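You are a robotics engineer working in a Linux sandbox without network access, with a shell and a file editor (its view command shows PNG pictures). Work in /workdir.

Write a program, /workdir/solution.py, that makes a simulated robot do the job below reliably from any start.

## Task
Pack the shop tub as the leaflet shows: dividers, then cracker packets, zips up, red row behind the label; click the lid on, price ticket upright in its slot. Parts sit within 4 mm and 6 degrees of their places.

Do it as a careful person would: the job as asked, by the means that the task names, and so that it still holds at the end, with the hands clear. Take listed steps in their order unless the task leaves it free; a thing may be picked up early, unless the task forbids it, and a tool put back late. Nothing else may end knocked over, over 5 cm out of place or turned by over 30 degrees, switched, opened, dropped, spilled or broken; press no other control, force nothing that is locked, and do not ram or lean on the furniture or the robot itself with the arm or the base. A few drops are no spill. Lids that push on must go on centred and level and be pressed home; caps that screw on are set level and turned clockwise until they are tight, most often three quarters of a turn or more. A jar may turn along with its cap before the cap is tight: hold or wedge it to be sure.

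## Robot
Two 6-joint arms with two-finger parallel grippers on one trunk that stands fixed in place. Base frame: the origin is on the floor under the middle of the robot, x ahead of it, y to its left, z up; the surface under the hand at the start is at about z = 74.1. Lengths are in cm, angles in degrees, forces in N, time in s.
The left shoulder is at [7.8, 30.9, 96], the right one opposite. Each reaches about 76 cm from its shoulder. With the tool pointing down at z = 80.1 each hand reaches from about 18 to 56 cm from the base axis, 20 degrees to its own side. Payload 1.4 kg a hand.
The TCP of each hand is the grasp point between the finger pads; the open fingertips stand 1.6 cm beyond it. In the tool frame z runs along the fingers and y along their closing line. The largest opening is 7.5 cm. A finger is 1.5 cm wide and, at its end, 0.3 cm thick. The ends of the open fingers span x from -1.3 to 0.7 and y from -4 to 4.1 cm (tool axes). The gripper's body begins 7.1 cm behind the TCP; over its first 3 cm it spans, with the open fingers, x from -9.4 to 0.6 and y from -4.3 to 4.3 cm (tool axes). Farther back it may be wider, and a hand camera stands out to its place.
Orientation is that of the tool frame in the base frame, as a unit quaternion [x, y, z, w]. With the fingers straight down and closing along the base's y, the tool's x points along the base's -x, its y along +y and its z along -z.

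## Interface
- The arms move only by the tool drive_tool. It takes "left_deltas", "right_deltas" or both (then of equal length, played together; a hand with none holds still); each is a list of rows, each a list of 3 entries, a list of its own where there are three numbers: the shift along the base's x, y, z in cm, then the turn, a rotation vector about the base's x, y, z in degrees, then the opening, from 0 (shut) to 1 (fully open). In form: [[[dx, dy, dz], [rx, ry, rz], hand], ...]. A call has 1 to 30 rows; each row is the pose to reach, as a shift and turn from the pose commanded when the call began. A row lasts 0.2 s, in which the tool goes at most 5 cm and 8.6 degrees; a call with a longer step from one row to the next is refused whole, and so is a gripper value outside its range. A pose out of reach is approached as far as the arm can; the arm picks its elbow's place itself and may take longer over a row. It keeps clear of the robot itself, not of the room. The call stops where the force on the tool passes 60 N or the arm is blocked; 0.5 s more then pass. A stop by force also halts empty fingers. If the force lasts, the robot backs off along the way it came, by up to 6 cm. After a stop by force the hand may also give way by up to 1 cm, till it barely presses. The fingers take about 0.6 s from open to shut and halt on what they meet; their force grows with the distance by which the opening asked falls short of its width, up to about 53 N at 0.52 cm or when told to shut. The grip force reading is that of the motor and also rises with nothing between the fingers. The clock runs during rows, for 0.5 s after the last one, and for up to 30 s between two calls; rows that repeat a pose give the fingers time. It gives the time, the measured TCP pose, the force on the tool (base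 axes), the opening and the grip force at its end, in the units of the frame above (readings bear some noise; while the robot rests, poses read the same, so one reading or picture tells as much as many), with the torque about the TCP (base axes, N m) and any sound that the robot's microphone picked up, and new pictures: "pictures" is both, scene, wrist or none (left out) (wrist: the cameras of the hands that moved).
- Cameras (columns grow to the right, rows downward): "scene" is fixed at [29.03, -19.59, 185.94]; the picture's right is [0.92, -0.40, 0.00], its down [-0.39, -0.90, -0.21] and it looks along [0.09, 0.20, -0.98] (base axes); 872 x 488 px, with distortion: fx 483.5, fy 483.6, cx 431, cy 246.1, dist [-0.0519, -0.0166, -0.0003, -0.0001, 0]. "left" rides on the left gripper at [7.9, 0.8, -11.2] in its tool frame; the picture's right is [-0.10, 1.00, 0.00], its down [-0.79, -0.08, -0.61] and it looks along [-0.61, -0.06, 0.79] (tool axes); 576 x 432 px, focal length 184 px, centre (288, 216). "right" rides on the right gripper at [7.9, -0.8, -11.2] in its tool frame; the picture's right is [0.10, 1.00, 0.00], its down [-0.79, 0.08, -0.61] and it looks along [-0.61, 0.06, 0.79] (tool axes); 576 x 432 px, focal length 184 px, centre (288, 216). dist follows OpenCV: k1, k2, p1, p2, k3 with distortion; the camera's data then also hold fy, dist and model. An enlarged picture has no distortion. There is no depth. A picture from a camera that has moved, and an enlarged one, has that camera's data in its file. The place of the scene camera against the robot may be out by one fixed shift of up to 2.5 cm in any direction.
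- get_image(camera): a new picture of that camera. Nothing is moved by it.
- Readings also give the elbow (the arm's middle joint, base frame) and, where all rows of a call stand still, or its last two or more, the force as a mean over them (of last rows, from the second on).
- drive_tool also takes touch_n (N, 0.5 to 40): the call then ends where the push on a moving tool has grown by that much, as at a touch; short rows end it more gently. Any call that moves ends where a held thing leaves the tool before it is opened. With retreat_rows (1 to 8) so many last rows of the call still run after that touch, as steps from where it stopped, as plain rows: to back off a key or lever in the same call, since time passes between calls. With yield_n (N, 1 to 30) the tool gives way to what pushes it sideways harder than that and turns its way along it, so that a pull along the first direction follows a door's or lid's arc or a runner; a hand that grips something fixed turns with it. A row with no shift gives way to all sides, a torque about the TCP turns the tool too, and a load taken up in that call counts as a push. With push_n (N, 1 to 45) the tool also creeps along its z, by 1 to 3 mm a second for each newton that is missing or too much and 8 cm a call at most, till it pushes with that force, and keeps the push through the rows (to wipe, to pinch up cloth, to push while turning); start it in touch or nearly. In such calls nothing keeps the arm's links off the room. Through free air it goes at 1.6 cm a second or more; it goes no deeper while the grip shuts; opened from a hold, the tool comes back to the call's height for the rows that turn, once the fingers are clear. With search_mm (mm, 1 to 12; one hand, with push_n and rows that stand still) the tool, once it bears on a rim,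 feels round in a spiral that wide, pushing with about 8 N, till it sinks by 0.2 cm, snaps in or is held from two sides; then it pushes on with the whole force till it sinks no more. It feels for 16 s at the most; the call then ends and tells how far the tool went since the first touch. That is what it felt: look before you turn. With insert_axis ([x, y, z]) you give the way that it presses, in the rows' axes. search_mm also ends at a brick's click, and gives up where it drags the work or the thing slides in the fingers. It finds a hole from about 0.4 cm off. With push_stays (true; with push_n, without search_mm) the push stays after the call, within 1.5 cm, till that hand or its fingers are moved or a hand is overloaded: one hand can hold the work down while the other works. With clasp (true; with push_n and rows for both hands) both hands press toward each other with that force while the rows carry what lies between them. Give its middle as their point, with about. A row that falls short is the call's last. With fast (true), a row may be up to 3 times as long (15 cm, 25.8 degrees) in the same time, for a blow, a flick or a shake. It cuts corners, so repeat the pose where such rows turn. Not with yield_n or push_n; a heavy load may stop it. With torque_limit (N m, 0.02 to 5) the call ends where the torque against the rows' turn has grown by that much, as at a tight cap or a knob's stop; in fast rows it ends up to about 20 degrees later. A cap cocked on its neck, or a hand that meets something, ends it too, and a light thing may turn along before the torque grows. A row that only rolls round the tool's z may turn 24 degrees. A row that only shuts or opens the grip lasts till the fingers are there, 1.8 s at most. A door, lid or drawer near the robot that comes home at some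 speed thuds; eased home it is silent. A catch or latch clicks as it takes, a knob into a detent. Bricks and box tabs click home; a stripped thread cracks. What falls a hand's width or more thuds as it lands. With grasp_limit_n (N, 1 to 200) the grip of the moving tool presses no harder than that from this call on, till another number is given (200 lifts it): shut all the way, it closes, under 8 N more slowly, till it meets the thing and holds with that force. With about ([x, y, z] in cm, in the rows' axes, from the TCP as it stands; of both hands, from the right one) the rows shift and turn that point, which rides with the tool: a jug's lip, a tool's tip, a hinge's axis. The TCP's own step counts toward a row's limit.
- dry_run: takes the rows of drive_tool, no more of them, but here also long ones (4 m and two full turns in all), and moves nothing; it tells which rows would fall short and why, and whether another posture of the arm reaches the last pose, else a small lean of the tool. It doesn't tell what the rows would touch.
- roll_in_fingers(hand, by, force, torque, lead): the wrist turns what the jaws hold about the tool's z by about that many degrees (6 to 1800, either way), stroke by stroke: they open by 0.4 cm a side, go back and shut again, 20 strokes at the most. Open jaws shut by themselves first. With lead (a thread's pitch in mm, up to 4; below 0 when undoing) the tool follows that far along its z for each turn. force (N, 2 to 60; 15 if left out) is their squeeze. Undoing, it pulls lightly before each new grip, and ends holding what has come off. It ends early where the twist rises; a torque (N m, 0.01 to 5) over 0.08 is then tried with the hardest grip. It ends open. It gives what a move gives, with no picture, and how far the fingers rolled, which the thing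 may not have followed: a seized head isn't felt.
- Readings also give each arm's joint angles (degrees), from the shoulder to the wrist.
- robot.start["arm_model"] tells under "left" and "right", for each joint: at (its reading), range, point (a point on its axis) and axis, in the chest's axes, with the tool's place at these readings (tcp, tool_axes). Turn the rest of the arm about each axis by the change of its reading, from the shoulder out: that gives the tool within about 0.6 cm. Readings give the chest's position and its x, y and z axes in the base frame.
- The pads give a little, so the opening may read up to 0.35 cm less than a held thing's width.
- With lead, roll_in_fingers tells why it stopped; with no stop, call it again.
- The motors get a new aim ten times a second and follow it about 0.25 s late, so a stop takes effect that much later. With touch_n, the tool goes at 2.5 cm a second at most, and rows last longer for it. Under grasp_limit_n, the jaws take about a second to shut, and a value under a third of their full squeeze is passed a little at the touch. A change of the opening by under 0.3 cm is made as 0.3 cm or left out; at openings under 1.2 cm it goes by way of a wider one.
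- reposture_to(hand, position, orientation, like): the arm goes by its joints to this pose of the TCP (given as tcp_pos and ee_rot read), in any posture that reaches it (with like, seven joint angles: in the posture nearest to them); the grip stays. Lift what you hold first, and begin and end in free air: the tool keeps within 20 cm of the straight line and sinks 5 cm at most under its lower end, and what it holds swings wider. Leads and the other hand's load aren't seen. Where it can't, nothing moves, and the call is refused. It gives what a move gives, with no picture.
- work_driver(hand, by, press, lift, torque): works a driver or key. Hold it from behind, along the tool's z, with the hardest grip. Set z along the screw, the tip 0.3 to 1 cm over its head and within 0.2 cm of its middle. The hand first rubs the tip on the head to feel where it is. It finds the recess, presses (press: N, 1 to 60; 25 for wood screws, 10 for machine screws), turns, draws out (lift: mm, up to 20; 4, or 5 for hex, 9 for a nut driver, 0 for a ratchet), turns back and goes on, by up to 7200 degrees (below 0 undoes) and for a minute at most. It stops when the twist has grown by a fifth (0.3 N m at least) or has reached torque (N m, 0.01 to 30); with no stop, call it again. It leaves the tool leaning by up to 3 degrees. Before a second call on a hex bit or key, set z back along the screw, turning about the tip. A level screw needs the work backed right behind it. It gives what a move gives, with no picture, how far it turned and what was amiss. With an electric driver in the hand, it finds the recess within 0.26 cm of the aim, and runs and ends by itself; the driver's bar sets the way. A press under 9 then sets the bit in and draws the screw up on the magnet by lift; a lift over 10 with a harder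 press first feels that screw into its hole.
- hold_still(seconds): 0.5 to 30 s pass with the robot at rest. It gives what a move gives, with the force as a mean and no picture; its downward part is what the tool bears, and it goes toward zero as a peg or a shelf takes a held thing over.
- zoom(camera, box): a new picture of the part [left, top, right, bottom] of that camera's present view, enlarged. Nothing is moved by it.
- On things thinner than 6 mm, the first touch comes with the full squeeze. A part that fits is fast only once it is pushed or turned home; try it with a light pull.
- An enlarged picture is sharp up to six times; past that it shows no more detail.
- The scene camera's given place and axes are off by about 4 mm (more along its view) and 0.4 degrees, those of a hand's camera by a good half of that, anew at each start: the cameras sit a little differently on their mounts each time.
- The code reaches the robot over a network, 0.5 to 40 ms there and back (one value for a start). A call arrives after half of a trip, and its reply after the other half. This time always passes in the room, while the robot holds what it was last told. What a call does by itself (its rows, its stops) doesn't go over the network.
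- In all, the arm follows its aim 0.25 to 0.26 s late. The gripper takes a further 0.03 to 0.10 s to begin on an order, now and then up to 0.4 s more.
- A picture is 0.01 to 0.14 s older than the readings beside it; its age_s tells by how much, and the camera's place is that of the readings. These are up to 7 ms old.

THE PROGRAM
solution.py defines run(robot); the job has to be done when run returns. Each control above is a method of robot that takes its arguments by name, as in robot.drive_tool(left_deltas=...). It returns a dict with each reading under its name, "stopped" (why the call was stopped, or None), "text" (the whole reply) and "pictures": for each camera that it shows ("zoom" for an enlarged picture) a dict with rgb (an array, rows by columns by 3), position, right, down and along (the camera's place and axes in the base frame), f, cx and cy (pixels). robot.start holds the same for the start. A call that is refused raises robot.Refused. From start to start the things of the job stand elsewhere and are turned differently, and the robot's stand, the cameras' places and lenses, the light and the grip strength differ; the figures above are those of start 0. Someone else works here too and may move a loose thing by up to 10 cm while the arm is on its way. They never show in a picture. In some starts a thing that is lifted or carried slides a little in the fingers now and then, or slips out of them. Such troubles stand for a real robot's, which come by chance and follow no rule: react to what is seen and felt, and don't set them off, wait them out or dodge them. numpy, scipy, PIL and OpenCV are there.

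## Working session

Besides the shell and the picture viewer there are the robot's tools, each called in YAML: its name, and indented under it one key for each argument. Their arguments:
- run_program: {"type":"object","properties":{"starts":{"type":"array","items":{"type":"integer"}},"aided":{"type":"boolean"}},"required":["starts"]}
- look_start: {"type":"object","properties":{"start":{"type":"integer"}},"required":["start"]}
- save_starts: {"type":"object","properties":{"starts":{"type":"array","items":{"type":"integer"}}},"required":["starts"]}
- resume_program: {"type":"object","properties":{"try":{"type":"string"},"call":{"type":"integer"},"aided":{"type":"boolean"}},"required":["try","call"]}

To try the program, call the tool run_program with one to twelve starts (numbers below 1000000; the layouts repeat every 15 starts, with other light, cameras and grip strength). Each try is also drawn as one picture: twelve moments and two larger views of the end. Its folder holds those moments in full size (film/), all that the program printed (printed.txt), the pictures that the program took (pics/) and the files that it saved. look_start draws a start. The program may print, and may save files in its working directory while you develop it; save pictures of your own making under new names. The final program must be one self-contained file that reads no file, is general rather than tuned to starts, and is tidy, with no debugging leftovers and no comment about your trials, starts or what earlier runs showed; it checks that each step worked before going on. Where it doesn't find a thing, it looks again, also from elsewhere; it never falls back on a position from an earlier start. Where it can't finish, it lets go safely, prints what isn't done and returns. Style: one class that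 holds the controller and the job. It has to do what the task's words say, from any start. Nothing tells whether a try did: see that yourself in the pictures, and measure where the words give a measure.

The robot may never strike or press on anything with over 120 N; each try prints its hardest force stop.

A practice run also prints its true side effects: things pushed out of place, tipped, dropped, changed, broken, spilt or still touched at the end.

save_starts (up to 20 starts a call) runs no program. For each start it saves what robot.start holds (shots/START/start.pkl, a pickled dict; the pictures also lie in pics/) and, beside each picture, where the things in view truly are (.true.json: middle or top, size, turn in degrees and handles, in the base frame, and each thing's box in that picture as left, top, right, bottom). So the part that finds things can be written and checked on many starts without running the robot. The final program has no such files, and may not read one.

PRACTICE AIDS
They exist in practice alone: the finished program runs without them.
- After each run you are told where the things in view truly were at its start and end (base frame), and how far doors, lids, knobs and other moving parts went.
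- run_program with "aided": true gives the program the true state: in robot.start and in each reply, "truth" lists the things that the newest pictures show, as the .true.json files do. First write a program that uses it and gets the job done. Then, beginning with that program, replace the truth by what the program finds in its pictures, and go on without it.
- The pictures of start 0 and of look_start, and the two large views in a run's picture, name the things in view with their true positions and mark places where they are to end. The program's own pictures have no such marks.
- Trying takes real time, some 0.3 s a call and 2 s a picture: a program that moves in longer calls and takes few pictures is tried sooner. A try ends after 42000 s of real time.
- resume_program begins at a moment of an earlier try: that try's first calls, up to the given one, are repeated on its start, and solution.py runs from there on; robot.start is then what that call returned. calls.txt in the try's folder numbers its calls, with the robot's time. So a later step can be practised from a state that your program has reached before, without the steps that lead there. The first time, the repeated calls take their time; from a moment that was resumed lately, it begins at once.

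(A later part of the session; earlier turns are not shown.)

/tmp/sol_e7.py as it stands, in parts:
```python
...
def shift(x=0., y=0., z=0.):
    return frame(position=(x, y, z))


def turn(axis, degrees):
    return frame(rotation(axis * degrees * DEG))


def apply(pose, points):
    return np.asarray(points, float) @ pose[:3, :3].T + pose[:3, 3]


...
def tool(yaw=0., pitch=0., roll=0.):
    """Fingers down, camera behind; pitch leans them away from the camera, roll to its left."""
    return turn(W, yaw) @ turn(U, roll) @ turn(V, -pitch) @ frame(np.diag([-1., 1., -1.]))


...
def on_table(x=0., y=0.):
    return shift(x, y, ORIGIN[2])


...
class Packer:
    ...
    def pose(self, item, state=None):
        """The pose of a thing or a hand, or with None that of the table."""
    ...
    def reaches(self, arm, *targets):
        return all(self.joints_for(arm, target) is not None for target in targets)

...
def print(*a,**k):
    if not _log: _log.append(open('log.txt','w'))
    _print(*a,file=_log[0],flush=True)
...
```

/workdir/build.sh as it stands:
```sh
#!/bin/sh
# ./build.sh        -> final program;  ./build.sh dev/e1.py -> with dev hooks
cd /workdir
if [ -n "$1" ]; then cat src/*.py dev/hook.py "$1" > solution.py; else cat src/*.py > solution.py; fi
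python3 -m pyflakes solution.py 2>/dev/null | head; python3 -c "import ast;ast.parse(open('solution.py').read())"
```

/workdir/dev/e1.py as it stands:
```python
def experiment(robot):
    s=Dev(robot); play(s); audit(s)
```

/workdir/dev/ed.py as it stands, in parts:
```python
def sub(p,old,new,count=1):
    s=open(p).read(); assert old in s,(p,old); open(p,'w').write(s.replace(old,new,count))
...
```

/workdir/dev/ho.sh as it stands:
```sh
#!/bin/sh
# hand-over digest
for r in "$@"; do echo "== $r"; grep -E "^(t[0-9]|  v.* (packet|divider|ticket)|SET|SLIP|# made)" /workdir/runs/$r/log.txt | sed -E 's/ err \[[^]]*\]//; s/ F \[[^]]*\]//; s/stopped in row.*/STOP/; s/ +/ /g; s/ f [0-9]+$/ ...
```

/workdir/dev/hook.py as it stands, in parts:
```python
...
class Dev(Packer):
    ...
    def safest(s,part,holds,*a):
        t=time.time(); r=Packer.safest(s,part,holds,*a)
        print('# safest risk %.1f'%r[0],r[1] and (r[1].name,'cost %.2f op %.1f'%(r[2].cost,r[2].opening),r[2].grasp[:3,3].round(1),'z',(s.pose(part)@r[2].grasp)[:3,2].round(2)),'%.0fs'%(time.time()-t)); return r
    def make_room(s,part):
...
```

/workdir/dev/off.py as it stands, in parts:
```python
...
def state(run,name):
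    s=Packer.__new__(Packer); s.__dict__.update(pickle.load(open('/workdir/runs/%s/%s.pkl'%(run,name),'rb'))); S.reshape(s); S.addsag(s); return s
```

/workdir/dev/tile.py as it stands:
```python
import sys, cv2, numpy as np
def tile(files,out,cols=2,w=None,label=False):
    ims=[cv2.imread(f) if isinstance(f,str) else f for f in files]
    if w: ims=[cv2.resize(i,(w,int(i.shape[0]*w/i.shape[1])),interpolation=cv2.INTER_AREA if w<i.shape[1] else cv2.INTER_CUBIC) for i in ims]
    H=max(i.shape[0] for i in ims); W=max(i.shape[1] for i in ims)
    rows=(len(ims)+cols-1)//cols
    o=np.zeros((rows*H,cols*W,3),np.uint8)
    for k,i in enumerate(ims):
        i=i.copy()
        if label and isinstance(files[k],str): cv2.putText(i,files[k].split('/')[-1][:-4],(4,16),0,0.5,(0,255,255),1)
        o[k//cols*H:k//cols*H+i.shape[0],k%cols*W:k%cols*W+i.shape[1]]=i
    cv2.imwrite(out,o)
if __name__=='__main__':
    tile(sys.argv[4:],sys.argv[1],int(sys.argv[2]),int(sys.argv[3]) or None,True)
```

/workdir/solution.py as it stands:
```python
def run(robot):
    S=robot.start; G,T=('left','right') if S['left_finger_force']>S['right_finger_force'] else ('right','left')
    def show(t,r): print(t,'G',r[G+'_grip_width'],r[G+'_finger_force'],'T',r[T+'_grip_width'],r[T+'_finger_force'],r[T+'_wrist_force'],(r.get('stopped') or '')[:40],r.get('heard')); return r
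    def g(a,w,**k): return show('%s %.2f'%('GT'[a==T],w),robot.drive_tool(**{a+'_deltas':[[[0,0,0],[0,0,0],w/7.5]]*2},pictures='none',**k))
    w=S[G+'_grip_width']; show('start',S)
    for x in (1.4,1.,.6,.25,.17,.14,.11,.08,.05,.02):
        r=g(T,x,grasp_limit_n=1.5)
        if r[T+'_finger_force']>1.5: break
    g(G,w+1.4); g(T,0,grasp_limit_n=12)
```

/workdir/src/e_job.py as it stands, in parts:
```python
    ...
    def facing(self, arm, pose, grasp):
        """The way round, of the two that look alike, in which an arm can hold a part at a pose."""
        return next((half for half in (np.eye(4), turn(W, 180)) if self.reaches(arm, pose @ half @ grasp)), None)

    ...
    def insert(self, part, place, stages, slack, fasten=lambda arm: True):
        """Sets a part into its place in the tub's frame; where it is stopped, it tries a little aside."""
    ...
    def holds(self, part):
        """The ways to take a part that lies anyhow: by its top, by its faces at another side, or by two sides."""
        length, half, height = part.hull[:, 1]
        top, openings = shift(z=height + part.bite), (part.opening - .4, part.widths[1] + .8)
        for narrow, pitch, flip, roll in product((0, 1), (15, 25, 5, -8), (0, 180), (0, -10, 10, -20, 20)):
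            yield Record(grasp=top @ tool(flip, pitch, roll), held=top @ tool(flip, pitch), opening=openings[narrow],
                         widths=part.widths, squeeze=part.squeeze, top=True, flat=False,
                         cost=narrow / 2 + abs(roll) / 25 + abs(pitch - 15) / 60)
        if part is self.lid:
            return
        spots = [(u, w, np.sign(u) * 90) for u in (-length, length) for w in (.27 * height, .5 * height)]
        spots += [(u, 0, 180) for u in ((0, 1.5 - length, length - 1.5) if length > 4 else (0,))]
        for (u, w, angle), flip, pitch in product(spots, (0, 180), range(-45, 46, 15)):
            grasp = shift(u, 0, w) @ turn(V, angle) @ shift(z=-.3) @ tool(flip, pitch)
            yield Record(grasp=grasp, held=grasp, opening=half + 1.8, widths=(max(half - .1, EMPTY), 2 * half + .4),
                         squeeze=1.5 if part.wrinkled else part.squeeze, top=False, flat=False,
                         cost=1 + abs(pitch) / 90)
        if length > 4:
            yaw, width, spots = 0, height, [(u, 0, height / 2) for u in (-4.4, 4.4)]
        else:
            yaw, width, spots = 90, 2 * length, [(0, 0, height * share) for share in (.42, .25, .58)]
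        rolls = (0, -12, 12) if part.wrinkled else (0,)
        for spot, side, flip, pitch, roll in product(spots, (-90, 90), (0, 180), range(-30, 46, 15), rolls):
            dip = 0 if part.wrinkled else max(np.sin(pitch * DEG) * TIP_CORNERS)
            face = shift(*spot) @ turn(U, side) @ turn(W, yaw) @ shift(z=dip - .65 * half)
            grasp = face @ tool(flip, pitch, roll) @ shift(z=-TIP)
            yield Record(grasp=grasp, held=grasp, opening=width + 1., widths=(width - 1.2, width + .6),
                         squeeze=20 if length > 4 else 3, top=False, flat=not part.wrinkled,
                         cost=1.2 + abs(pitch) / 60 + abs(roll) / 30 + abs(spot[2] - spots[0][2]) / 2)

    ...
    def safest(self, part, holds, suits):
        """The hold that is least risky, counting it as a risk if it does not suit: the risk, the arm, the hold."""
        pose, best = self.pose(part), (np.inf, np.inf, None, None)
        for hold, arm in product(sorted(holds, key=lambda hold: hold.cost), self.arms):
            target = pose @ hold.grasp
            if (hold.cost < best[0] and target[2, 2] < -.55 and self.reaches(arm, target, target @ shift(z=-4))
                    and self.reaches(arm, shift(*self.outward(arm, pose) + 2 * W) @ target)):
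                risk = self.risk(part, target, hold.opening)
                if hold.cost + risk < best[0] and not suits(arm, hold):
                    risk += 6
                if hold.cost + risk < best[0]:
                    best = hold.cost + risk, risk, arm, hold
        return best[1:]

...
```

resume_program:
  try: "115_start175"
  call: 599

```text
start 175: the program ran to its end; ended at 1309 s after 9 calls; force stops 0; side effects: shop bag orange broken; shop bag orange is still touched; picture: runs/121_start175/film.png
truly, at the start (base frame, cm): shop tub middle [55.3, -2.6, 79.5], turned -88.0 degrees; red cracker packet middle [49.8, -26.5, 79.5], turned -92.0 degrees; red cracker packet middle [59.4, -20.2, 79.5], turned -92.0 degrees; red cracker packet middle [44.9, -33.0, 79.5], turned -92.0 degrees; orange cracker packet middle [45.4, -19.7, 79.5], turned -92.0 degrees; orange cracker packet middle [58.9, -33.5, 79.5], turned -92.0 degrees; orange cracker packet middle [54.5, -26.7, 79.5], turned -92.0 degrees; green cracker packet middle [54.7, -20.1, 79.5], turned -92.0 degrees; green cracker packet middle [45.2, -26.4, 79.5], turned -92.0 degrees; green cracker packet middle [54.3, -33.3, 79.5], turned -92.0 degrees; white cracker packet middle [59.2, -26.8, 79.5], turned -92.0 degrees; white cracker packet middle [50.1, -19.9, 79.5], turned -92.0 degrees; white cracker packet middle [49.6, -33.1, 79.5], turned -92.0 degrees; short divider middle [45.1, 32.4, 77.9], turned -76.0 degrees; short divider middle [47.5, 33.0, 77.9], turned -76.0 degrees; long divider middle [49.8, 33.5, 77.9], turned -76.0 degrees
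truly, at the end (base frame, cm): shop tub middle [39.1, -1.4, 79.5], turned -90.0 degrees; red cracker packet middle [34.8, -1.3, 79.3], turned -90.0 degrees; red cracker packet middle [34.9, 4.6, 79.3], turned -90.0 degrees; red cracker packet middle [34.8, -7.3, 79.3], turned -90.0 degrees; orange cracker packet middle [37.8, -7.4, 79.3], turned -90.0 degrees; orange cracker packet middle [46.0, 1.2, 96.4], turned 15.0 degrees; orange cracker packet middle [37.8, -1.6, 79.3], turned -90.0 degrees; green cracker packet middle [54.7, -20.1, 79.5], turned -92.0 degrees; green cracker packet middle [45.2, -26.4, 79.5], turned -92.0 degrees; green cracker packet middle [54.3, -33.3, 79.5], turned -92.0 degrees; white cracker packet middle [59.2, -26.8, 79.5], turned -92.0 degrees; white cracker packet middle [50.1, -19.9, 79.5], turned -92.0 degrees; white cracker packet middle [49.6, -33.1, 79.5], turned -92.0 degrees; short divider middle [39.1, -4.4, 77.8], turned 0.0 degrees; short divider middle [39.1, 1.5, 77.8], turned 0.0 degrees; long divider middle [41.9, -1.5, 77.8], turned -90.0 degrees
start G 4.62 2.3 T 2.39 0.1 [0.1, -0.6, 0.2]  None
T 1.40 G 4.62 2.9 T 1.4 0.1 [0.8, -0.5, 0.1]  None
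T 1.00 G 4.62 2.7 T 0.99 0.1 [-0.6, -0.4, -0.2]  None
T 0.60 G 4.62 1.7 T 0.62 0.3 [0.1, 0.2, 0.4]  None
T 0.25 G 4.05 6.1 T 0.31 0.0 [0.0, -0.5, 0.2]  None
T 0.17 G 4.13 2.5 T 0.17 0.8 [-0.6, -0.5, -0.6]  None
T 0.14 G 4.13 2.1 T 0.17 0.6 [0.4, -0.2, -0.3]  None
T 0.11 G 4.38 8.2 T 0.07 57.5 [1.4, 0.4, 0.9]  None
G 6.02 G 5.98 0.1 T 0.07 58.4 [-0.6, 0.4, 1.0]  None
T 0.00 G 5.98 0.0 T 0.07 58.3 [1.3, 0.6, 0.0]  None
```

resume_program:
  try: "116_start165"
  call: 491

```text
start 165: the program ran to its end; ended at 899 s after 9 calls; force stops 0; side effects: shop bag white broken; shop bag white is still touched; picture: runs/122_start165/film.png
truly, at the start (base frame, cm): shop tub middle [52.2, 3.5, 78.8], turned -78.0 degrees; red cracker packet middle [49.8, -26.6, 78.8], turned -62.0 degrees; red cracker packet middle [55.0, -16.4, 78.8], turned -62.0 degrees; red cracker packet middle [48.8, -34.6, 78.8], turned -62.0 degrees; orange cracker packet middle [42.7, -22.9, 78.8], turned -62.0 degrees; orange cracker packet middle [61.1, -28.1, 78.8], turned -62.0 degrees; orange cracker packet middle [53.9, -24.4, 78.8], turned -62.0 degrees; green cracker packet middle [50.9, -18.6, 78.8], turned -62.0 degrees; green cracker packet middle [45.7, -28.7, 78.8], turned -62.0 degrees; green cracker packet middle [57.0, -30.3, 78.8], turned -62.0 degrees; white cracker packet middle [58.0, -22.3, 78.8], turned -62.0 degrees; white cracker packet middle [46.8, -20.8, 78.8], turned -62.0 degrees; white cracker packet middle [52.9, -32.4, 78.8], turned -62.0 degrees; short divider middle [42.7, 33.9, 77.2], turned -127.0 degrees; short divider middle [44.6, 32.5, 77.2], turned -127.0 degrees; long divider middle [46.5, 31.0, 77.2], turned -127.0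 degrees
truly, at the end (base frame, cm): shop tub middle [38.0, -0.8, 78.8], turned -89.0 degrees; red cracker packet middle [33.9, -0.9, 78.6], turned -89.0 degrees; red cracker packet middle [33.8, 5.0, 78.6], turned -89.0 degrees; red cracker packet middle [34.1, -6.8, 78.6], turned 91.0 degrees; orange cracker packet middle [36.8, -6.6, 78.6], turned -89.0 degrees; orange cracker packet middle [36.5, 5.0, 78.6], turned 91.0 degrees; orange cracker packet middle [36.6, -0.7, 78.6], turned -89.0 degrees; green cracker packet middle [39.4, -0.9, 78.6], turned -89.0 degrees; green cracker packet middle [39.6, -6.8, 78.6], turned -90.0 degrees; green cracker packet middle [39.5, 5.0, 78.6], turned 91.0 degrees; white cracker packet middle [58.0, -22.3, 78.8], turned -62.0 degrees; white cracker packet middle [45.0, 0.4, 96.0], turned 86.0 degrees; white cracker packet middle [52.9, -32.4, 78.8], turned -62.0 degrees; short divider middle [38.1, -3.7, 77.0], turned -179.0 degrees; short divider middle [38.1, 2.2, 77.0], turned -179.0 degrees; long divider middle [40.8, -0.7, 77.0], turned 90.0 degrees
start G 1.6 4.0 T 2.39 0.0 [-1.1, 0.7, -0.2]  None
T 1.40 G 1.6 3.2 T 1.41 0.0 [-0.1, 0.1, -1.5]  None
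T 1.00 G 1.6 3.4 T 0.95 0.1 [0.4, 0.4, -0.2]  None
T 0.60 G 1.6 3.4 T 0.65 0.1 [0.7, 0.2, -0.2]  None
T 0.25 G 1.56 4.9 T 0.23 0.7 [-0.5, -0.6, 0.8]  None
T 0.17 G 1.56 4.8 T 0.23 0.2 [0.3, 0.1, 0.6]  None
T 0.14 G 1.56 4.6 T 0.23 0.3 [0.2, -0.3, -0.3]  None
T 0.11 G 1.56 4.6 T 0.0 53.1 [0.2, 0.3, 0.6]  None
G 3.00 G 2.96 0.0 T 0.0 52.7 [-0.8, -0.3, 0.0]  None
T 0.00 G 2.96 0.0 T 0.0 53.1 [-0.5, 0.4, 0.4]  None
```

```bash
cd /workdir && cat dev/off.py; grep -n "def tool" -A8 src/a_geo.py src/b_shapes.py src/d_core.py | head -30; grep -n "def hand_points" -B22 -A22 src/b_shapes.py; grep -n "def packet_model" -A28 src/b_shapes.py; grep -n "^TIP\|^PACKET\|^OPEN\|^EMPTY\|POST =\|^NEAR" src/*.py; grep -n "limits" src/d_core.py | head
```

```text
"""offline helpers: import solution (dev build) and load saved views"""
import sys,gzip,pickle,numpy as np,cv2,os
sys.path.insert(0,'/workdir'); sys.path.insert(0,'/workdir/dev')
import types
S=types.ModuleType('S')
import glob
src=''.join(open(f).read() for f in sorted(glob.glob('/workdir/src/*.py')))+open('/workdir/dev/hook.py').read()
exec(compile(src,'solution','exec'),S.__dict__)
S.print=print
globals().update({k:v for k,v in S.__dict__.items() if not k.startswith('__') and k!='print'})
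from tile import tile
def load(run,n):
    st,name,f,c=pickle.load(gzip.open('/workdir/runs/%s/v%03d.pkl'%(run,n)))
    s=Packer.__new__(Packer); s.__dict__.update(st)
    S.reshape(s); S.addsag(s)
    rgb=cv2.imread('/workdir/runs/%s/v%03d.png'%(run,n))[:,:,::-1].astype(np.float32).copy()
    return s,Record(arm=getattr(s,name),rgb=rgb,focal=f,centre=c,covers=[])
def canvas(v,g=.75): return np.clip(255*(v.rgb[:,:,::-1]/255)**g,0,255).astype(np.uint8).copy()
def state(run,name):
    s=Packer.__new__(Packer); s.__dict__.update(pickle.load(open('/workdir/runs/%s/%s.pkl'%(run,name),'rb'))); S.reshape(s); S.addsag(s); return s
src/a_geo.py:87:def tool(yaw=0., pitch=0., roll=0.):
src/a_geo.py-88-    """Fingers down, camera behind; pitch leans them away from the camera, roll to its left."""
src/a_geo.py-89-    return turn(W, yaw) @ turn(U, roll) @ turn(V, -pitch) @ frame(np.diag([-1., 1., -1.]))
src/a_geo.py-90-
src/a_geo.py-91-
src/a_geo.py-92-def sigmas(length, angle):
src/a_geo.py-93-    return np.r_[np.broadcast_to(length, 3), np.broadcast_to(angle, 3) * DEG]
src/a_geo.py-94-
src/a_geo.py-95-
147-    return model(edges, [(-4.1, 4.1, -5.97, -5.87, 1., 3.7)], panes=[floor, *walls])
148-
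149-
150-def lid_model():
151-    radius, edges = .35, []
152-    length, width = LID.length - radius, LID.width - radius
153-    for side in (-1, 1):
154-        for w, face in ((LID.height - radius, W), (radius, -W)):
155-            edges.append(edge((-9, side * width, w), (9, side * width, w), side * V, 'pink', face, radius=radius))
156-            edges.append(edge((side * length, -5.6, w), (side * length, 5.6, w), side * U, 'pink', face, radius=radius))
157-    return model(edges, [(-LID.length, LID.length, -LID.width, LID.width, 0, LID.height),
158-                         (-LID.ridge, LID.ridge, -LID.half, LID.half, LID.height, LID.top)], True)
159-
160-
161-def hand_model(opening):
162-    levels = [(1.7, .4, -1.6, .45), (.4, -.9, -2.7, .7), (-.9, -2.4, -3.9, 1.25), (-2.4, -4, -5.2, 1.8),
163-              (-4, -5.6, -6.5, 2.4)]
164-    blocks = [(back, .75, side * (opening / 2 - .05), side * (opening / 2 + thick), low, high)
165-              for low, high, back, thick in levels for side in (-1, 1)]
166-    return model([], blocks + [(-9.4, .8, -5.5, 5.5, -20, -5.6)])
167-
168-
169:def hand_points(opening, spacing=2.5):
170-    boxes = [*hand_model(opening).blocks[:-1], ((-9.4, .8), (-5, 5), (-12, -7)), ((5.5, 10), (-3, 3), (-14, -9.9))]
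171-    return np.vstack([box_points(box, spacing) for box in boxes])
121:def packet_model():
122-    """A pillow: wherever its skin turns away from the eye, it shows greyer than what lies behind."""
123-    width, half, height = PACKET.width, PACKET.half, PACKET.height
124-    edges = []
125-    for face, corners in enumerate(SKIN.simplices):
126-        for k, other in enumerate(SKIN.neighbors[face]):
127-            normals, (start, end) = SKIN.equations[[face, other], :3], SKIN.points[np.delete(corners, k)]
128-            over_hollow = abs(start[1] - end[1]) > .1 and max(start[2], end[2]) > 7
129-            if face < other and normals[0] @ normals[1] < .999 and not over_hollow:
130-                edges.append(edge(start, end, normals[0], 'grey', normals[1], rough=.09, step=.35))
131-    edges += [edge((u, 0, 7.2), (u, 0, 8.3), np.sign(u) * U, 'grey', np.sign(v) * V, rough=.09, step=.3)
132-              for u, v, _ in SKIN.points[:4]]
133-    return model(edges, [(-2.2, 2.2, -half, half, 0, 6.4), (-width, width, -.4, .4, 0, height)], True)
134-
135-
136-def tub_model():
137-    length, width, edges, walls = 9.33, 5.845, [], []
138-    for side in (-1, 1):
139-        for w, weight in ((9.546, 1.), (.15, .5)):
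140-            edges.append(edge((-9, side * width, w), (9, side * width, w), V, 'pale', bar=.2, weight=weight))
141-            edges.append(edge((side * length, -5.5, w), (side * length, 5.5, w), U, 'pale', bar=.2, weight=weight))
142-        edges.append(edge((side * 4.18, -6, 1.2), (side * 4.18, -6, 3.5), side * U, 'red', step=.3))
143-        edges.append(edge((-3.9, -6, 2.35 + side * 1.45), (3.9, -6, 2.35 + side * 1.45), side * W, 'red'))
144-        walls += [(-length, length, side * width - .12, side * width + .12, 0, TUB.height),
145-                  (side * length - .12, side * length + .12, -width, width, 0, TUB.height)]
146-    floor = -length, length, -width, width, 0, TUB.floor
147-    return model(edges, [(-4.1, 4.1, -5.97, -5.87, 1., 3.7)], panes=[floor, *walls])
148-
149-
src/a_geo.py:24:OPEN, EMPTY, TIP, TIP_CORNERS = 7.5, .025, 1.6, np.array([-1.3, .7])
src/a_geo.py:26:SIDE_POST, FRONT_POST = (28, 25, 106, -34, 42), (15, 12, 104, -70, 30)
src/b_shapes.py:17:PACKET = Record(width=2.7, half=1.01, height=8.48,
src/b_shapes.py:25:NEAR_SITE = on_table(34, 0) @ turn(W, -90)
36:        limits = np.array(data['range'])[JOINTS] + (3, -3)
37:        limits[2, 0] = 30
38:        arm = Record(name=name, side=1 if name == 'left' else -1, chain=chain, limits=limits, joints=chain.zero,
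295:                                    arm.limits + error[:, None])
```

```bash
cd /workdir && sed -n 15,26p src/b_shapes.py && ls runs/116_start165/*.pkl | grep -v "/v" ; cat > /tmp/reach.py <<'E'
import sys; sys.path.insert(0,'/workdir/dev')
from off import *
s=state('116_start165','s16')
print(s.right.limits.T)
for th in (35,45):
  for x,y in ((28,-22),(36,-22),(45,-15),(52,-5),(30,-35),(55,-25)):
    row=[]
    for az in range(-180,180,30):   # direction in which the hand points
        c=''
        for arm in s.arms:
            for flip in (0,180):
                lie=on_table(x,y)@turn(W,az-90)@shift(z=1.01)@turn(U,90)   # w axis -> -v
                ok=False
                for sg in (-1,1):
                    T=lie@turn(U,sg*th)@tool(flip,15)@shift(z=-TIP)
                    if T[2,2]<0: ok=s.reaches(arm,T,T@shift(z=-4)); assert abs((np.degrees(np.arctan2(T[1,2],T[0,2]))-az+180)%360-180)<30
                c+=(arm.name[0] if flip==0 else arm.name[0].upper()) if ok else '.'
        row.append(c)
    print(th,(x,y),' '.join(row))
E
python3 /tmp/reach.py
```

```text
TUB = Record(length=9.44, width=5.98, height=9.64, floor=.32, groove=3.02, row=2.91, cell=6.17)
PLATE = Record(long=9.085, short=5.615, height=5.3, half=.1)
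PACKET = Record(width=2.7, half=1.01, height=8.48,
                skin=[(2.76, .03, 8.38), (2.63, .03, -.16), (2.08, .41, -.05), (0, .48, -.04), (2.17, .72, 1.15),
                      (2.06, .84, 4.49), (0, .96, 1.37), (0, 1., 5.12), (1.63, .99, 3.4)])
SKIN = ConvexHull([(end * u, side * v, w) for u, v, w in PACKET.skin for end in (-1, 1) for side in (-1, 1)])
TRAY = Record(pitch=6.85, row=4.81, foot=.585, height=3.44)
RACK = Record(pitch=2.5, foot=.585, height=1.73, length=4.13)
TICKET = Record(width=2.92, height=4.83, band=3.87)
LID = Record(length=9.86, width=6.35, height=.9, ridge=3.53, half=.77, top=2.9, seat=9.15, floor=1.7)
NEAR_SITE = on_table(34, 0) @ turn(W, -90)
COLOURS = 'red', 'orange', 'green', 'white'
runs/116_start165/s16.pkl
[[-145.  -85.   30.  -85.    5. -115.]
 [ 170.  115.  172.   85.  175.  115.]]
35 (28, -22) .... .... .L.R .LrR lL.R l..R l... .... .... ..r. ..r. ..r.
35 (36, -22) .... .... .L.. .L.R lL.R l..R l... .... ..r. ..r. ..r. ....
35 (45, -15) .... .... .... .L.. lL.R lL.R l..R ..rR ..r. ..r. ..r. ....
35 (52, -5) .... .... .... .L.. .L.. lL.R l..R l.rR ..r. ..r. .... ....
35 (30, -35) .... .... ..rR .L.R lL.R l... .... .... ..r. ..r. ..r. ....
35 (55, -25) .... .... .... .... .L.R ...R ..rR ..r. ..r. ..r. .... ....
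45 (28, -22) ..rR ...R .LrR .L.R lL.R l..R l... .... .... ..r. ..r. ..r.
45 (36, -22) .... .... .L.R .L.R lL.R l..R l... ...R ..r. ..r. ..r. ..r.
45 (45, -15) .... .... .... .L.R lL.R lL.R l..R ..rR ..r. ..r. ..r. ....
45 (52, -5) .... .... .... .L.. .L.R lL.R l..R l.rR ..r. ..r. .... ....
45 (30, -35) ...R ..rR ...R .L.R lL.R .... .... .... ..r. ..r. ..r. ..r.
45 (55, -25) .... .... .... ...R ...R ...R ..rR ..r. ..r. ..r. .... ....
```

```bash
cd /workdir && cp -r src src_bak14 && cat dev/ed.py && python3 - <<'E'
import sys; sys.path.insert(0,'dev')
from ed import *
sub(E,'''        if part is self.lid:
            return
        spots = [(u, w,''','''        if part is self.lid:
            return
        for roll, pitch, flip in product((-35, 35, -45, 45) * part.wrinkled, (15, 25, 5, -8), (0, 180)):
            scoop = shift(0, -.35 * np.sign(roll), height - .55) @ turn(U, roll) @ shift(z=part.bite + .7)
            yield Record(grasp=scoop @ tool(flip, pitch), held=top @ tool(flip, pitch), opening=2., widths=(EMPTY, 1.),
                         squeeze=5, top=True, flat=False, cost=abs(roll) / 40 + abs(pitch - 15) / 60)
        spots = [(u, w,''')
sub(E,"target[2, 2] < -.55 and","target[2, 2] < -.5 and")
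E
cat > /tmp/beds.py <<'E'
import sys; sys.path.insert(0,'/workdir/dev')
from off import *
import glob
for f in sorted(glob.glob('/workdir/runs/0[89]*/hunted*.pkl')):
    run,name=f.split('/')[-2],f.split('/')[-1][:-4]
    s=state(run,name); P=[t for t in s.things if t.fallen]
    if not P or 'packet' not in P[0].name: continue
    p=P[0]; T=s.pose(p)
    if T[2,2]>.9: continue
    try:
        H=[h for h in s.holds(p) if h.top]
        hover=shift(.7)@NEAR_SITE@shift(z=11)
        r,arm,h=s.safest(p,H,lambda a,h:s.facing(a,hover,h.held) is not None)
    except Exception as e: print(run,name,repr(e)); continue
    print(run,name,apply(T,p.hull.mean(1)).round(1),'up',T[2,:3].round(2),'foot az %.0f'%np.degrees(np.arctan2(-T[1,2],-T[0,2])),'risk %.1f'%r,arm and (arm.name,'%.2f'%h.cost))
E
python3 /tmp/beds.py
```

```text
def sub(p,old,new,count=1):
    s=open(p).read(); assert old in s,(p,old); open(p,'w').write(s.replace(old,new,count))
def between(p,a,b,new):
    s=open(p).read(); i=s.index(a); j=s.index(b,i); open(p,'w').write(s[:i]+new+s[j:])
A,B,C,D,E=('/workdir/src/%s.py'%n for n in ('a_geo','b_shapes','c_vision','d_core','e_job'))
093_start161 hunted286 [47.6  7.9 74.9] up [-0.01 -1.    0.02] foot az -85 risk 0.0 ('left', '0.88')
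093_start161 hunted340 [47.5  8.  75. ] up [-0.01 -1.    0.01] foot az -85 risk 0.0 ('left', '0.88')
093_start161 hunted587 [38.2  3.5 84.6] up [-0.76 -0.02  0.65] foot az 91 risk 0.0 ('right', '0.17')
093_start165 hunted468 [ 45.6 -23.6  79.2] up [ 0.78 -0.25  0.58] foot az 107 risk 0.0 ('right', '0.88')
093_start165 hunted617 [58.3 -9.6 75.2] up [ 0.01 -1.   -0.01] foot az -159 risk inf None
093_start167 hunted257 [32.7 -4.6 82.3] up [ 0.97 -0.23 -0.  ] foot az 83 risk 58.4 ('right', '1.04')
093_start167 hunted346 [50.6 -0.4 74.9] up [ 0.01 -1.    0.01] foot az -116 risk 0.0 ('left', '1.04')
093_start167 hunted432 [45.9  3.2 74.8] up [0.14 0.99 0.01] foot az -90 risk 0.0 ('left', '1.12')
093_start167 hunted485 [45.9  3.2 74.8] up [0.14 0.99 0.04] foot az -88 risk 0.2 ('left', '0.88')
093_start167 hunted581 [52.2 -0.5 74.9] up [-0.15  0.99  0.03] foot az 170 risk inf None
093_start167 hunted628 [52.2 -0.3 74.9] up [0.01 1.   0.01] foot az 172 risk inf None
093_start175 hunted387 [53.9  5.8 74.8] up [-0.02  1.   -0.04] foot az -87 risk 0.1 ('left', '1.12')
093_start175 hunted431 [53.8  5.6 74.9] up [-0.01  1.    0.01] foot az -85 risk 0.0 ('left', '0.88')
093_start175 hunted476 [53.7  5.6 75.2] up [0.08 1.   0.04] foot az -83 risk 0.0 ('left', '0.88')
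093_start175 hunted520 [53.9  5.8 74.8] up [0.03 1.   0.01] foot az -85 risk 0.0 ('left', '0.88')
093_start175 hunted574 [47.8 11.4 74.9] up [ 0.07  1.   -0.01] foot az -98 risk 0.0 ('left', '0.88')
```

```bash
cd /workdir && ./build.sh dev/e7.py
```

```text
(no output)
```

resume_program:
  try: "093_start175"
  call: 574
  aided: true

```text
start 175: the program ran to its end; ended at 1280 s after 30 calls; force stops 0; side effects: none; picture: runs/123_start175/film.png
truly, at the start (base frame, cm): shop tub middle [55.3, -2.6, 79.5], turned -88.0 degrees; red cracker packet middle [49.8, -26.5, 79.5], turned -92.0 degrees; red cracker packet middle [59.4, -20.2, 79.5], turned -92.0 degrees; red cracker packet middle [44.9, -33.0, 79.5], turned -92.0 degrees; orange cracker packet middle [45.4, -19.7, 79.5], turned -92.0 degrees; orange cracker packet middle [58.9, -33.5, 79.5], turned -92.0 degrees; orange cracker packet middle [54.5, -26.7, 79.5], turned -92.0 degrees; green cracker packet middle [54.7, -20.1, 79.5], turned -92.0 degrees; green cracker packet middle [45.2, -26.4, 79.5], turned -92.0 degrees; green cracker packet middle [54.3, -33.3, 79.5], turned -92.0 degrees; white cracker packet middle [59.2, -26.8, 79.5], turned -92.0 degrees; white cracker packet middle [50.1, -19.9, 79.5], turned -92.0 degrees; white cracker packet middle [49.6, -33.1, 79.5], turned -92.0 degrees; short divider middle [45.1, 32.4, 77.9], turned -76.0 degrees; short divider middle [47.5, 33.0, 77.9], turned -76.0 degrees; long divider middle [49.8, 33.5, 77.9], turned -76.0 degrees
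truly, at the end (base frame, cm): shop tub middle [39.1, -1.4, 79.5], turned -90.0 degrees; red cracker packet middle [34.8, -1.3, 79.3], turned -90.0 degrees; red cracker packet middle [34.9, 4.6, 79.3], turned -90.0 degrees; red cracker packet middle [34.8, -7.3, 79.3], turned -90.0 degrees; orange cracker packet middle [37.8, -7.4, 79.3], turned -90.0 degrees; orange cracker packet middle [37.6, 4.4, 79.3], turned 90.0 degrees; orange cracker packet middle [37.8, -1.6, 79.3], turned -90.0 degrees; green cracker packet middle [54.7, -20.1, 79.5], turned -92.0 degrees; green cracker packet middle [45.2, -26.4, 79.5], turned -92.0 degrees; green cracker packet middle [54.3, -33.3, 79.5], turned -92.0 degrees; white cracker packet middle [59.2, -26.8, 79.5], turned -92.0 degrees; white cracker packet middle [50.1, -19.9, 79.5], turned -92.0 degrees; white cracker packet middle [49.6, -33.1, 79.5], turned -92.0 degrees; short divider middle [39.1, -4.4, 77.8], turned 0.0 degrees; short divider middle [39.1, 1.5, 77.8], turned 0.0 degrees; long divider middle [41.9, -1.5, 77.8], turned -90.0 degrees
resume (np.float64(0.19999999999999218), '093_start175', 'hunted574')

AUDIT pac12 30.22 y2 t0; div3 0.15 y0 t0;
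real 61 s
```

```bash
cd /workdir && W=400 sh dev/ho.sh 123_start175 | head -40; grep -E "^t[0-9]" runs/123_start175/log.txt | head -12 | cut -c1-190
```

```text
== 123_start175
t1241.2 l w 1.97 g 0.0 ; 
 v236 l track ok sc 0.96 n 77 sur 0.3 d [-0.01 0.01 0.02 0.06 -0.38 -0.55]
 v237 l JOLT ok sc 0.88 n 60 sur 0.4 d [-0. -0.06 -0. 0.94 -0.89 -1.38]
 v238 l track ok sc 0.79 n 58 sur 0.9 d [ 0.1 0.04 -0.11 0.09 -0.09 -0.11]
t1253.4 l w 0.08 g 58.3 grasp_limit_n: 5 ; t1255.5 l w 0.13 g 5.6 ; t1259.1 r w 1.2 g 0.0 ; 
 v239 r JOLT ok sc 0.90 n 54 sur 1.1 d [ 0.02 -0.55 -0.3 -3.11 0.22 0.1 ]
 v240 r track ok sc 0.97 n 58 sur 0.2 d [-0.02 -0. -0.05 0.08 0.35 -0.42]
 v241 l track ok sc 0.52 n 20 sur 0.1 d [-0.03 0.02 0.02 0.08 0.08 -0. ]
t1276.5 l w 1.02 g 0.0 ; 
t1241.2 l [48.3  19.56 85.77] err [ 0.08 -0.13  0.21  0.8   0.03 -0.12] w 1.97 g 0.0 F [-0.3 -0.5  0.8]   
t1246.1 l [48.21 19.97 78.37] err [-0.03  0.16 -0.03 -0.25  0.51  0.23] w 1.97 g 0.0 F [-0.7  1.   0.7] {'touch_n': 10}  
t1249.2 l [48.65 18.2  77.03] err [ 0.06  0.01 -0.05 -0.08 -0.52 -0.28] w 1.97 g 0.1 F [-1.2 -0.2  0.7] {'touch_n': 10}  
t1251.4 l [48.72 16.27 76.17] err [ 0.01 -0.15  0.12 -0.33 -0.1   0.02] w 1.97 g 0.1 F [0.6 0.2 0. ] {'touch_n': 8}  
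t1253.4 l [48.7  16.12 76.3 ] err [-0.01 -0.13  0.14 -0.53  0.35  0.17] w 0.08 g 58.3 F [1.4 1.9 2.1] {'grasp_limit_n': 5}  
t1255.5 l [48.75 16.21 86.84] err [ 0.04  0.07 -0.46  0.47 -0.09  0.04] w 0.13 g 5.6 F [ 0.6  0.  -0.7]   
t1259.1 r [ 14.9  -11.9  103.95] err [-0.1   0.09 -0.04  0.49 -0.18  0.24] w 1.2 g 0.0 F [ 0.  -0.3 -0.6]   
t1264.9 l [35.67  4.68 94.85] err [ 0.02  0.25  0.38 -0.11 -0.27  0.13] w 0.13 g 5.9 F [0.9 0.1 0.7]   
t1266.7 l [35.68  4.44 94.23] err [-0.01  0.04 -0.03  0.16 -0.04  0.08] w 0.13 g 5.0 F [-1.   0.7 -0.5] {'touch_n': 8}  
t1270.4 l [35.83  4.39 90.28] err [ 0.16  0.03  0.19 -0.11  0.25 -0.33] w 0.13 g 5.5 F [ 0.1  0.1 -0.2] {'touch_n': 8}  
t1273.7 l [35.56  4.33 84.74] err [-0.15  0.02 -0.19  0.   -0.1   0.27] w 0.13 g 5.4 F [-2.   0.7 -1.4] {'touch_n': 8}  
t1275.3 l [35.6   4.23 84.22] err [-0.09 -0.06  0.12  0.21 -0.16  0.04] w 0.13 g 5.3 F [-0.5  0.1  1. ] {'touch_n': 8}  
```

```bash
cd /workdir && diff -r src src_bak14; ls runs | tail -3; tail -8 solution.py
```

```text
diff -r src/e_job.py src_bak14/e_job.py
537,540d536
<         for roll, pitch, flip in product((-35, 35, -45, 45) * part.wrinkled, (15, 25, 5, -8), (0, 180)):
<             scoop = shift(0, -.35 * np.sign(roll), height - .55) @ turn(U, roll) @ shift(z=part.bite + .7)
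<             yield Record(grasp=scoop @ tool(flip, pitch), held=top @ tool(flip, pitch), opening=2., widths=(EMPTY, 1.),
<                          squeeze=5, top=True, flat=False, cost=abs(roll) / 40 + abs(pitch - 15) / 60)
575c571
<             if (hold.cost < best[0] and target[2, 2] < -.5 and self.reaches(arm, target, target @ shift(z=-4))
---
>             if (hold.cost < best[0] and target[2, 2] < -.55 and self.reaches(arm, target, target @ shift(z=-4))
121_start175
122_start165
123_start175
    if not a[0].startswith(('SLIP','SETB')): _print(*a)
class D4(D3):
    skip=True
    def hunt(s,part):
        if s.skip: s.skip=False
        else: D3.hunt(s,part)
def experiment(robot):
    s=auto(robot,D4); s.when=None; s.skip=s.resumed.startswith('hunted'); drops(s,[],s.step,s.step,np.random.default_rng(0))
```

resume_program:
  try: "093_start165"
  call: 468
  aided: true

```text
start 165: the program ran to its end; ended at 1097 s after 124 calls; force stops 0; side effects: shop bag white broken; picture: runs/124_start165/film.png
truly, at the start (base frame, cm): shop tub middle [52.2, 3.5, 78.8], turned -78.0 degrees; red cracker packet middle [49.8, -26.6, 78.8], turned -62.0 degrees; red cracker packet middle [55.0, -16.4, 78.8], turned -62.0 degrees; red cracker packet middle [48.8, -34.6, 78.8], turned -62.0 degrees; orange cracker packet middle [42.7, -22.9, 78.8], turned -62.0 degrees; orange cracker packet middle [61.1, -28.1, 78.8], turned -62.0 degrees; orange cracker packet middle [53.9, -24.4, 78.8], turned -62.0 degrees; green cracker packet middle [50.9, -18.6, 78.8], turned -62.0 degrees; green cracker packet middle [45.7, -28.7, 78.8], turned -62.0 degrees; green cracker packet middle [57.0, -30.3, 78.8], turned -62.0 degrees; white cracker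 packet middle [58.0, -22.3, 78.8], turned -62.0 degrees; white cracker packet middle [46.8, -20.8, 78.8], turned -62.0 degrees; white cracker packet middle [52.9, -32.4, 78.8], turned -62.0 degrees; short divider middle [42.7, 33.9, 77.2], turned -127.0 degrees; short divider middle [44.6, 32.5, 77.2], turned -127.0 degrees; long divider middle [46.5, 31.0, 77.2], turned -127.0 degrees
truly, at the end (base frame, cm): shop tub middle [38.0, -0.8, 78.8], turned -89.0 degrees; red cracker packet middle [33.9, -0.9, 78.6], turned -89.0 degrees; red cracker packet middle [33.8, 5.0, 78.6], turned -89.0 degrees; red cracker packet middle [34.1, -6.8, 78.6], turned 91.0 degrees; orange cracker packet middle [36.8, -6.7, 78.6], turned -89.0 degrees; orange cracker packet middle [36.5, 5.0, 78.6], turned 91.0 degrees; orange cracker packet middle [36.6, -0.7, 78.6], turned -89.0 degrees; green cracker packet middle [39.4, -0.9, 78.6], turned -89.0 degrees; green cracker packet middle [39.6, -6.8, 78.6], turned -90.0 degrees; green cracker packet middle [39.5, 5.0, 78.6], turned 91.0 degrees; white cracker packet middle [57.7, -22.3, 78.8], turned -63.0 degrees; white cracker packet middle [42.3, -6.8, 78.6], turned 90.0 degrees; white cracker packet middle [52.6, -32.4, 78.8], turned -63.0 degrees; short divider middle [38.1, -3.7, 77.0], turned -179.0 degrees; short divider middle [38.1, 2.2, 77.0], turned -179.0 degrees; long divider middle [40.8, -0.7, 77.0], turned 90.0 degrees
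resume (np.float64(0.0), '093_start165', 'hunted468')

AUDIT pac12 28.82 y26 t0; div3 0.19 y1 t0;
real 392 s
```

resume_program:
  try: "093_start167"
  call: 432
  aided: true

```text
start 167: the program ran to its end; ended at 1398 s after 202 calls; force stops 0; side effects: shop bag red broken; picture: runs/125_start167/film.png
truly, at the start (base frame, cm): shop tub middle [53.9, -7.1, 79.5], turned -110.0 degrees; red cracker packet middle [47.9, -34.3, 79.5], turned -65.0 degrees; red cracker packet middle [53.6, -24.0, 79.5], turned -65.0 degrees; red cracker packet middle [46.5, -42.4, 79.5], turned -65.0 degrees; orange cracker packet middle [40.7, -30.2, 79.5], turned -65.0 degrees; orange cracker packet middle [59.4, -36.3, 79.5], turned -65.0 degrees; orange cracker packet middle [52.2, -32.2, 79.5], turned -65.0 degrees; green cracker packet middle [49.3, -26.1, 79.5], turned -65.0 degrees; green cracker packet middle [43.6, -36.3, 79.5], turned -65.0 degrees; green cracker packet middle [55.1, -38.3, 79.5], turned -65.0 degrees; white cracker packet middle [56.5, -30.2, 79.5], turned -65.0 degrees; white cracker packet middle [45.0, -28.1, 79.5], turned -65.0 degrees; white cracker packet middle [50.8, -40.4, 79.5], turned -65.0 degrees; short divider middle [48.8, 22.9, 78.0], turned -97.0 degrees; short divider middle [51.2, 22.6, 78.0], turned -97.0 degrees; long divider middle [53.7, 22.3, 78.0], turned -97.0 degrees
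truly, at the end (base frame, cm): shop tub middle [37.5, -1.4, 79.5], turned -91.0 degrees; red cracker packet middle [47.9, -34.3, 79.5], turned -65.0 degrees; red cracker packet middle [53.6, -24.0, 79.5], turned -65.0 degrees; red cracker packet middle [33.2, -7.3, 79.4], turned 89.0 degrees; orange cracker packet middle [40.7, -30.2, 79.5], turned -65.0 degrees; orange cracker packet middle [59.4, -36.3, 79.5], turned -65.0 degrees; orange cracker packet middle [52.2, -32.2, 79.5], turned -65.0 degrees; green cracker packet middle [49.3, -26.1, 79.5], turned -65.0 degrees; green cracker packet middle [43.6, -36.3, 79.5], turned -65.0 degrees; green cracker packet middle [55.1, -38.3, 79.5], turned -65.0 degrees; white cracker packet middle [56.5, -30.2, 79.5], turned -65.0 degrees; white cracker packet middle [45.0, -28.1, 79.5], turned -65.0 degrees; white cracker packet middle [50.8, -40.4, 79.5], turned -65.0 degrees; short divider middle [37.4, -4.4, 77.8], turned -1.0 degrees; short divider middle [37.5, 1.7, 77.8], turned -1.0 degrees; long divider middle [40.4, -1.4, 77.8], turned -91.0 degrees
resume (np.float64(0.0), '093_start167', 'hunted432')

AUDIT pac12 37.59 y26 t0; div3 0.18 y0 t0;
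real 576 s
```

```bash
cd /workdir && cat > dev/gd.sh <<'E'
#!/bin/sh
# grip digest of a recovery
for r in "$@"; do echo "== $r"; grep -E "grasp_limit|^SET|^SLIP|^# (made|safest|truth|make_room)" /workdir/runs/$r/log.txt | sed -E 's/ err \[[^]]*\] w/ w/; s/ F \[[^]]*\]//; s/stopped in row.*/STOP/; s/ +/ /g; s/[{}'"'"']//g; s/ thud//g; s/ (red|green|white|orange) packet//; s/grasp_limit_n:/L/' | cut -c1-${W:-130}; done
E
sh dev/gd.sh 124_start165 125_start167; sh dev/gd.sh 093_start167 | tail -n +8 | head -40
```

```text
== 124_start165
# safest risk 0.0 (right, cost 0.88 op 2.0, array([0. , 1.3, 9.3]), z, array([ 0.4 , 0.75, -0.52])) 0s
t848.2 r [ 45.53 -27.98 81.86] w 0.0 g 4.6 L 5 
# made out v 219 [ 45.5 -23.2 78.9] yaw 139 tilt 60 M 1.58 flip 1.58 next 0.00 25s
# made out v 227 [ 45.5 -23.3 79. ] yaw 138 tilt 59 M 1.55 flip 1.55 next 0.00 27s
# truth err [-0.1 -0.2 -0. ] yaw -42.0 tilt 59 
# safest risk 0.0 (right, cost 1.00 op 2.8, array([2.4, 0. , 4.2]), z, array([ 0.42, -0.37, -0.83])) 5s
t1003.6 r [ 44.65 -22.42 80.73] w 1.56 g 0.9 L 1.5 
t1059.4 r [43.84 -2.08 98.38] w 1.48 g 5.2 L 1 
t1061.3 l [ 40.91 2.72 100.84] w 0.57 g 0.0 L 1.5 
t1062.5 l [ 40.88 2.71 100.82] w 0.04 g 24.9 L 12 
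t1063.6 r [43.79 -2.02 98.37] w 2.85 g 0.1 L 200 
== 125_start167
# safest risk 0.0 (left, cost 1.12 op 2.0, array([0. , 1.6, 9.1]), z, array([ 0.16, -0.68, -0.72])) 0s
t957.9 l [46.27 8. 75.87] w 0.0 g 31.9 L 5 
# made out v 187 [45.8 2.8 74.9] yaw -179 tilt 89 M 1.41 flip 1.41 next 0.00 22s
# made out v 195 [45.9 2.7 74.8] yaw -180 tilt 88 M 1.22 flip 1.22 next 0.00 24s
# truth err [ 0.1 0.2 -0.3] yaw -180.0 tilt 90 
# safest risk 0.0 (left, cost 0.88 op 2.0, array([0. , 1.3, 9.3]), z, array([ 0.19, -0.77, -0.6 ])) 0s
t1089.3 l [46.13 7.5 75.88] w 0.2 g 6.8 L 5 
SLIP at step 7 t 1091.0 [ 45.41 -0.37 79.16 177.26]
# made out v 206 [45.7 3.7 74.9] yaw -3 tilt 89 M 1.35 flip 1.35 next 0.00 29s
# made out v 214 [45.8 3.7 74.7] yaw 177 tilt 89 M 1.24 flip 1.24 next 0.00 26s
# truth err [ 0.1 0.2 -0.4] yaw 176.0 tilt 90 
# safest risk 0.0 (left, cost 1.12 op 2.0, array([0. , 1.6, 9.1]), z, array([ 0.12, -0.68, -0.72])) 0s
t1234.3 l [46.57 8.33 76.13] w 0.0 g 42.2 L 5 
# made out v 223 [45.6 3.2 74.9] yaw 177 tilt 89 M 1.32 flip 1.32 next 0.00 22s
# made out v 231 [45.7 3.2 74.8] yaw 177 tilt 89 M 1.23 flip 1.23 next 0.00 26s
# truth err [ 0.1 0.2 -0.3] yaw 176.0 tilt 90 
# safest risk 0.4 (left, cost 0.88 op 2.0, array([0. , 1.3, 9.3]), z, array([ 0.13, -0.79, -0.6 ])) 0s
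t1368.7 l [46.27 7.96 76.12] w 0.08 g 48.7 L 5 
t376.7 r [ 45.99 -42.73 83.95] w 0.08 L 12 
SLIP at step 7 t 385.4 [32.77 -7.24 86.43 90. ]
# made out v 104 [32.8 -2.7 82.1] yaw 149 tilt 94 M 1.01 flip 1.01 next 0.00 202s
# made out v 112 [32.7 -4.6 82.3] yaw 173 tilt 90 M 1.10 flip 1.10 next 0.00 192s
# truth err [-0.1 -1.7 -0.2] yaw -11.0 tilt 90 [(33.7, -3.2, 83.1, -11.0, 90), (47.9, -34.3, 79.5, -65.0, 0), (53.6, -24.0, 79.5, 
# safest risk 4.8 (left, cost 1.50 op 2.8, array([2.4, 0. , 2.3]), z, array([ 0.07, -0.72, -0.69])) 154s
# make_room False
t566.4 l [32.4 -2.93 84.79] w 1.93 L 2 
t609.5 r [43.54 -4.24 99.92] w 0.0 L 12 
SLIP at step 7 t 632.1 [43.98 3.6 74. 0. ]
# made out v 137 [50.6 -0.4 74.9] yaw -25 tilt 90 M 1.76 flip 1.76 next 0.00 144s
# made out v 145 [50.6 -0.4 74.9] yaw -26 tilt 89 M 1.74 flip 1.74 next 0.00 120s
# truth err [ 0.1 0.2 -0.2] yaw 155.0 tilt 90 
# safest risk 0.6 (right, cost 2.17 op 6.4, array([-0. , -0.9, 1.7]), z, array([ 0.12, 0.24, -0.96])) 27s
t787.4 r [49.55 -2.62 75.78] w 4.75 L 4 
t819.8 l [42.23 4.8 99.12] w 0.0 L 12 
SLIP at step 7 t 836.1 [45.42 -3.55 74. 0. ]
# made out v 170 [45.9 3.3 74.8] yaw -177 tilt 88 M 1.37 flip 1.37 next 0.00 85s
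# made out v 178 [45.9 3.2 74.8] yaw -180 tilt 90 M 1.24 flip 1.24 next 0.00 36s
# truth err [ 0. 0.2 -0.3] yaw -179.0 tilt 90 
# safest risk 35.4 (left, cost 2.53 op 6.4, array([0.3, 0.9, 5.3]), z, array([ 0.07, -0.25, -0.96])) 16s
t990.9 l [36.87 8.25 82.84] w 0.26 L 30 
# make_room True
# made out v 187 [45.9 3.3 74.8] yaw -178 tilt 89 M 1.53 flip 1.53 next 0.00 46s
# made out v 195 [45.9 3.2 74.8] yaw -177 tilt 88 M 1.50 flip 1.50 next 0.00 39s
# truth err [ 0.1 0.2 -0.3] yaw -179.0 tilt 90 
# safest risk 0.0 (left, cost 1.60 op 6.4, array([0.3, 0.9, 3.6]), z, array([ 0.07, 0.04, -1. ])) 10s
t1141.4 l [45.54 2.5 75.34] w 4.64 L 4 
t1179.3 r [40.61 -2.86 99.19] w 0.0 L 12 
t1198.8 l [33.14 8.1 82.92] w 0.26 L 30 
SLIP at step 7 t 1213.5 [47.24 1.73 74. 0. ]
# made out v 221 [52.3 -0.3 74.7] yaw -100 tilt 89 M 1.38 flip 1.38 next 0.00 26s
# made out v 229 [52.2 -0.5 74.9] yaw 79 tilt 88 M 1.37 flip 1.37 next 0.00 29s
# truth err [ 0.1 0.1 -0.1] yaw -99.0 tilt 90 
# safest risk 0.0 (right, cost 1.85 op 6.4, array([-0.3, 0.9, 3.1]), z, array([ 0.29, 0. , -0.96])) 6s
SETBACK step 7 Setback("a place is out of the right arms reach")
# made out v 238 [52. -0.6 75.3] yaw 81 tilt 89 M 1.36 flip 1.36 next 0.00 24s
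# made out v 246 [52.2 -0.3 74.9] yaw 82 tilt 90 M 1.39 flip 1.39 next 0.00 28s
# truth err [ 0.2 0.3 -0.2] yaw -99.0 tilt 90 
# safest risk 0.0 (right, cost 2.17 op 6.4, array([0. , 0.9, 1.7]), z, array([ 0.26, -0.03, -0.96])) 8s
```

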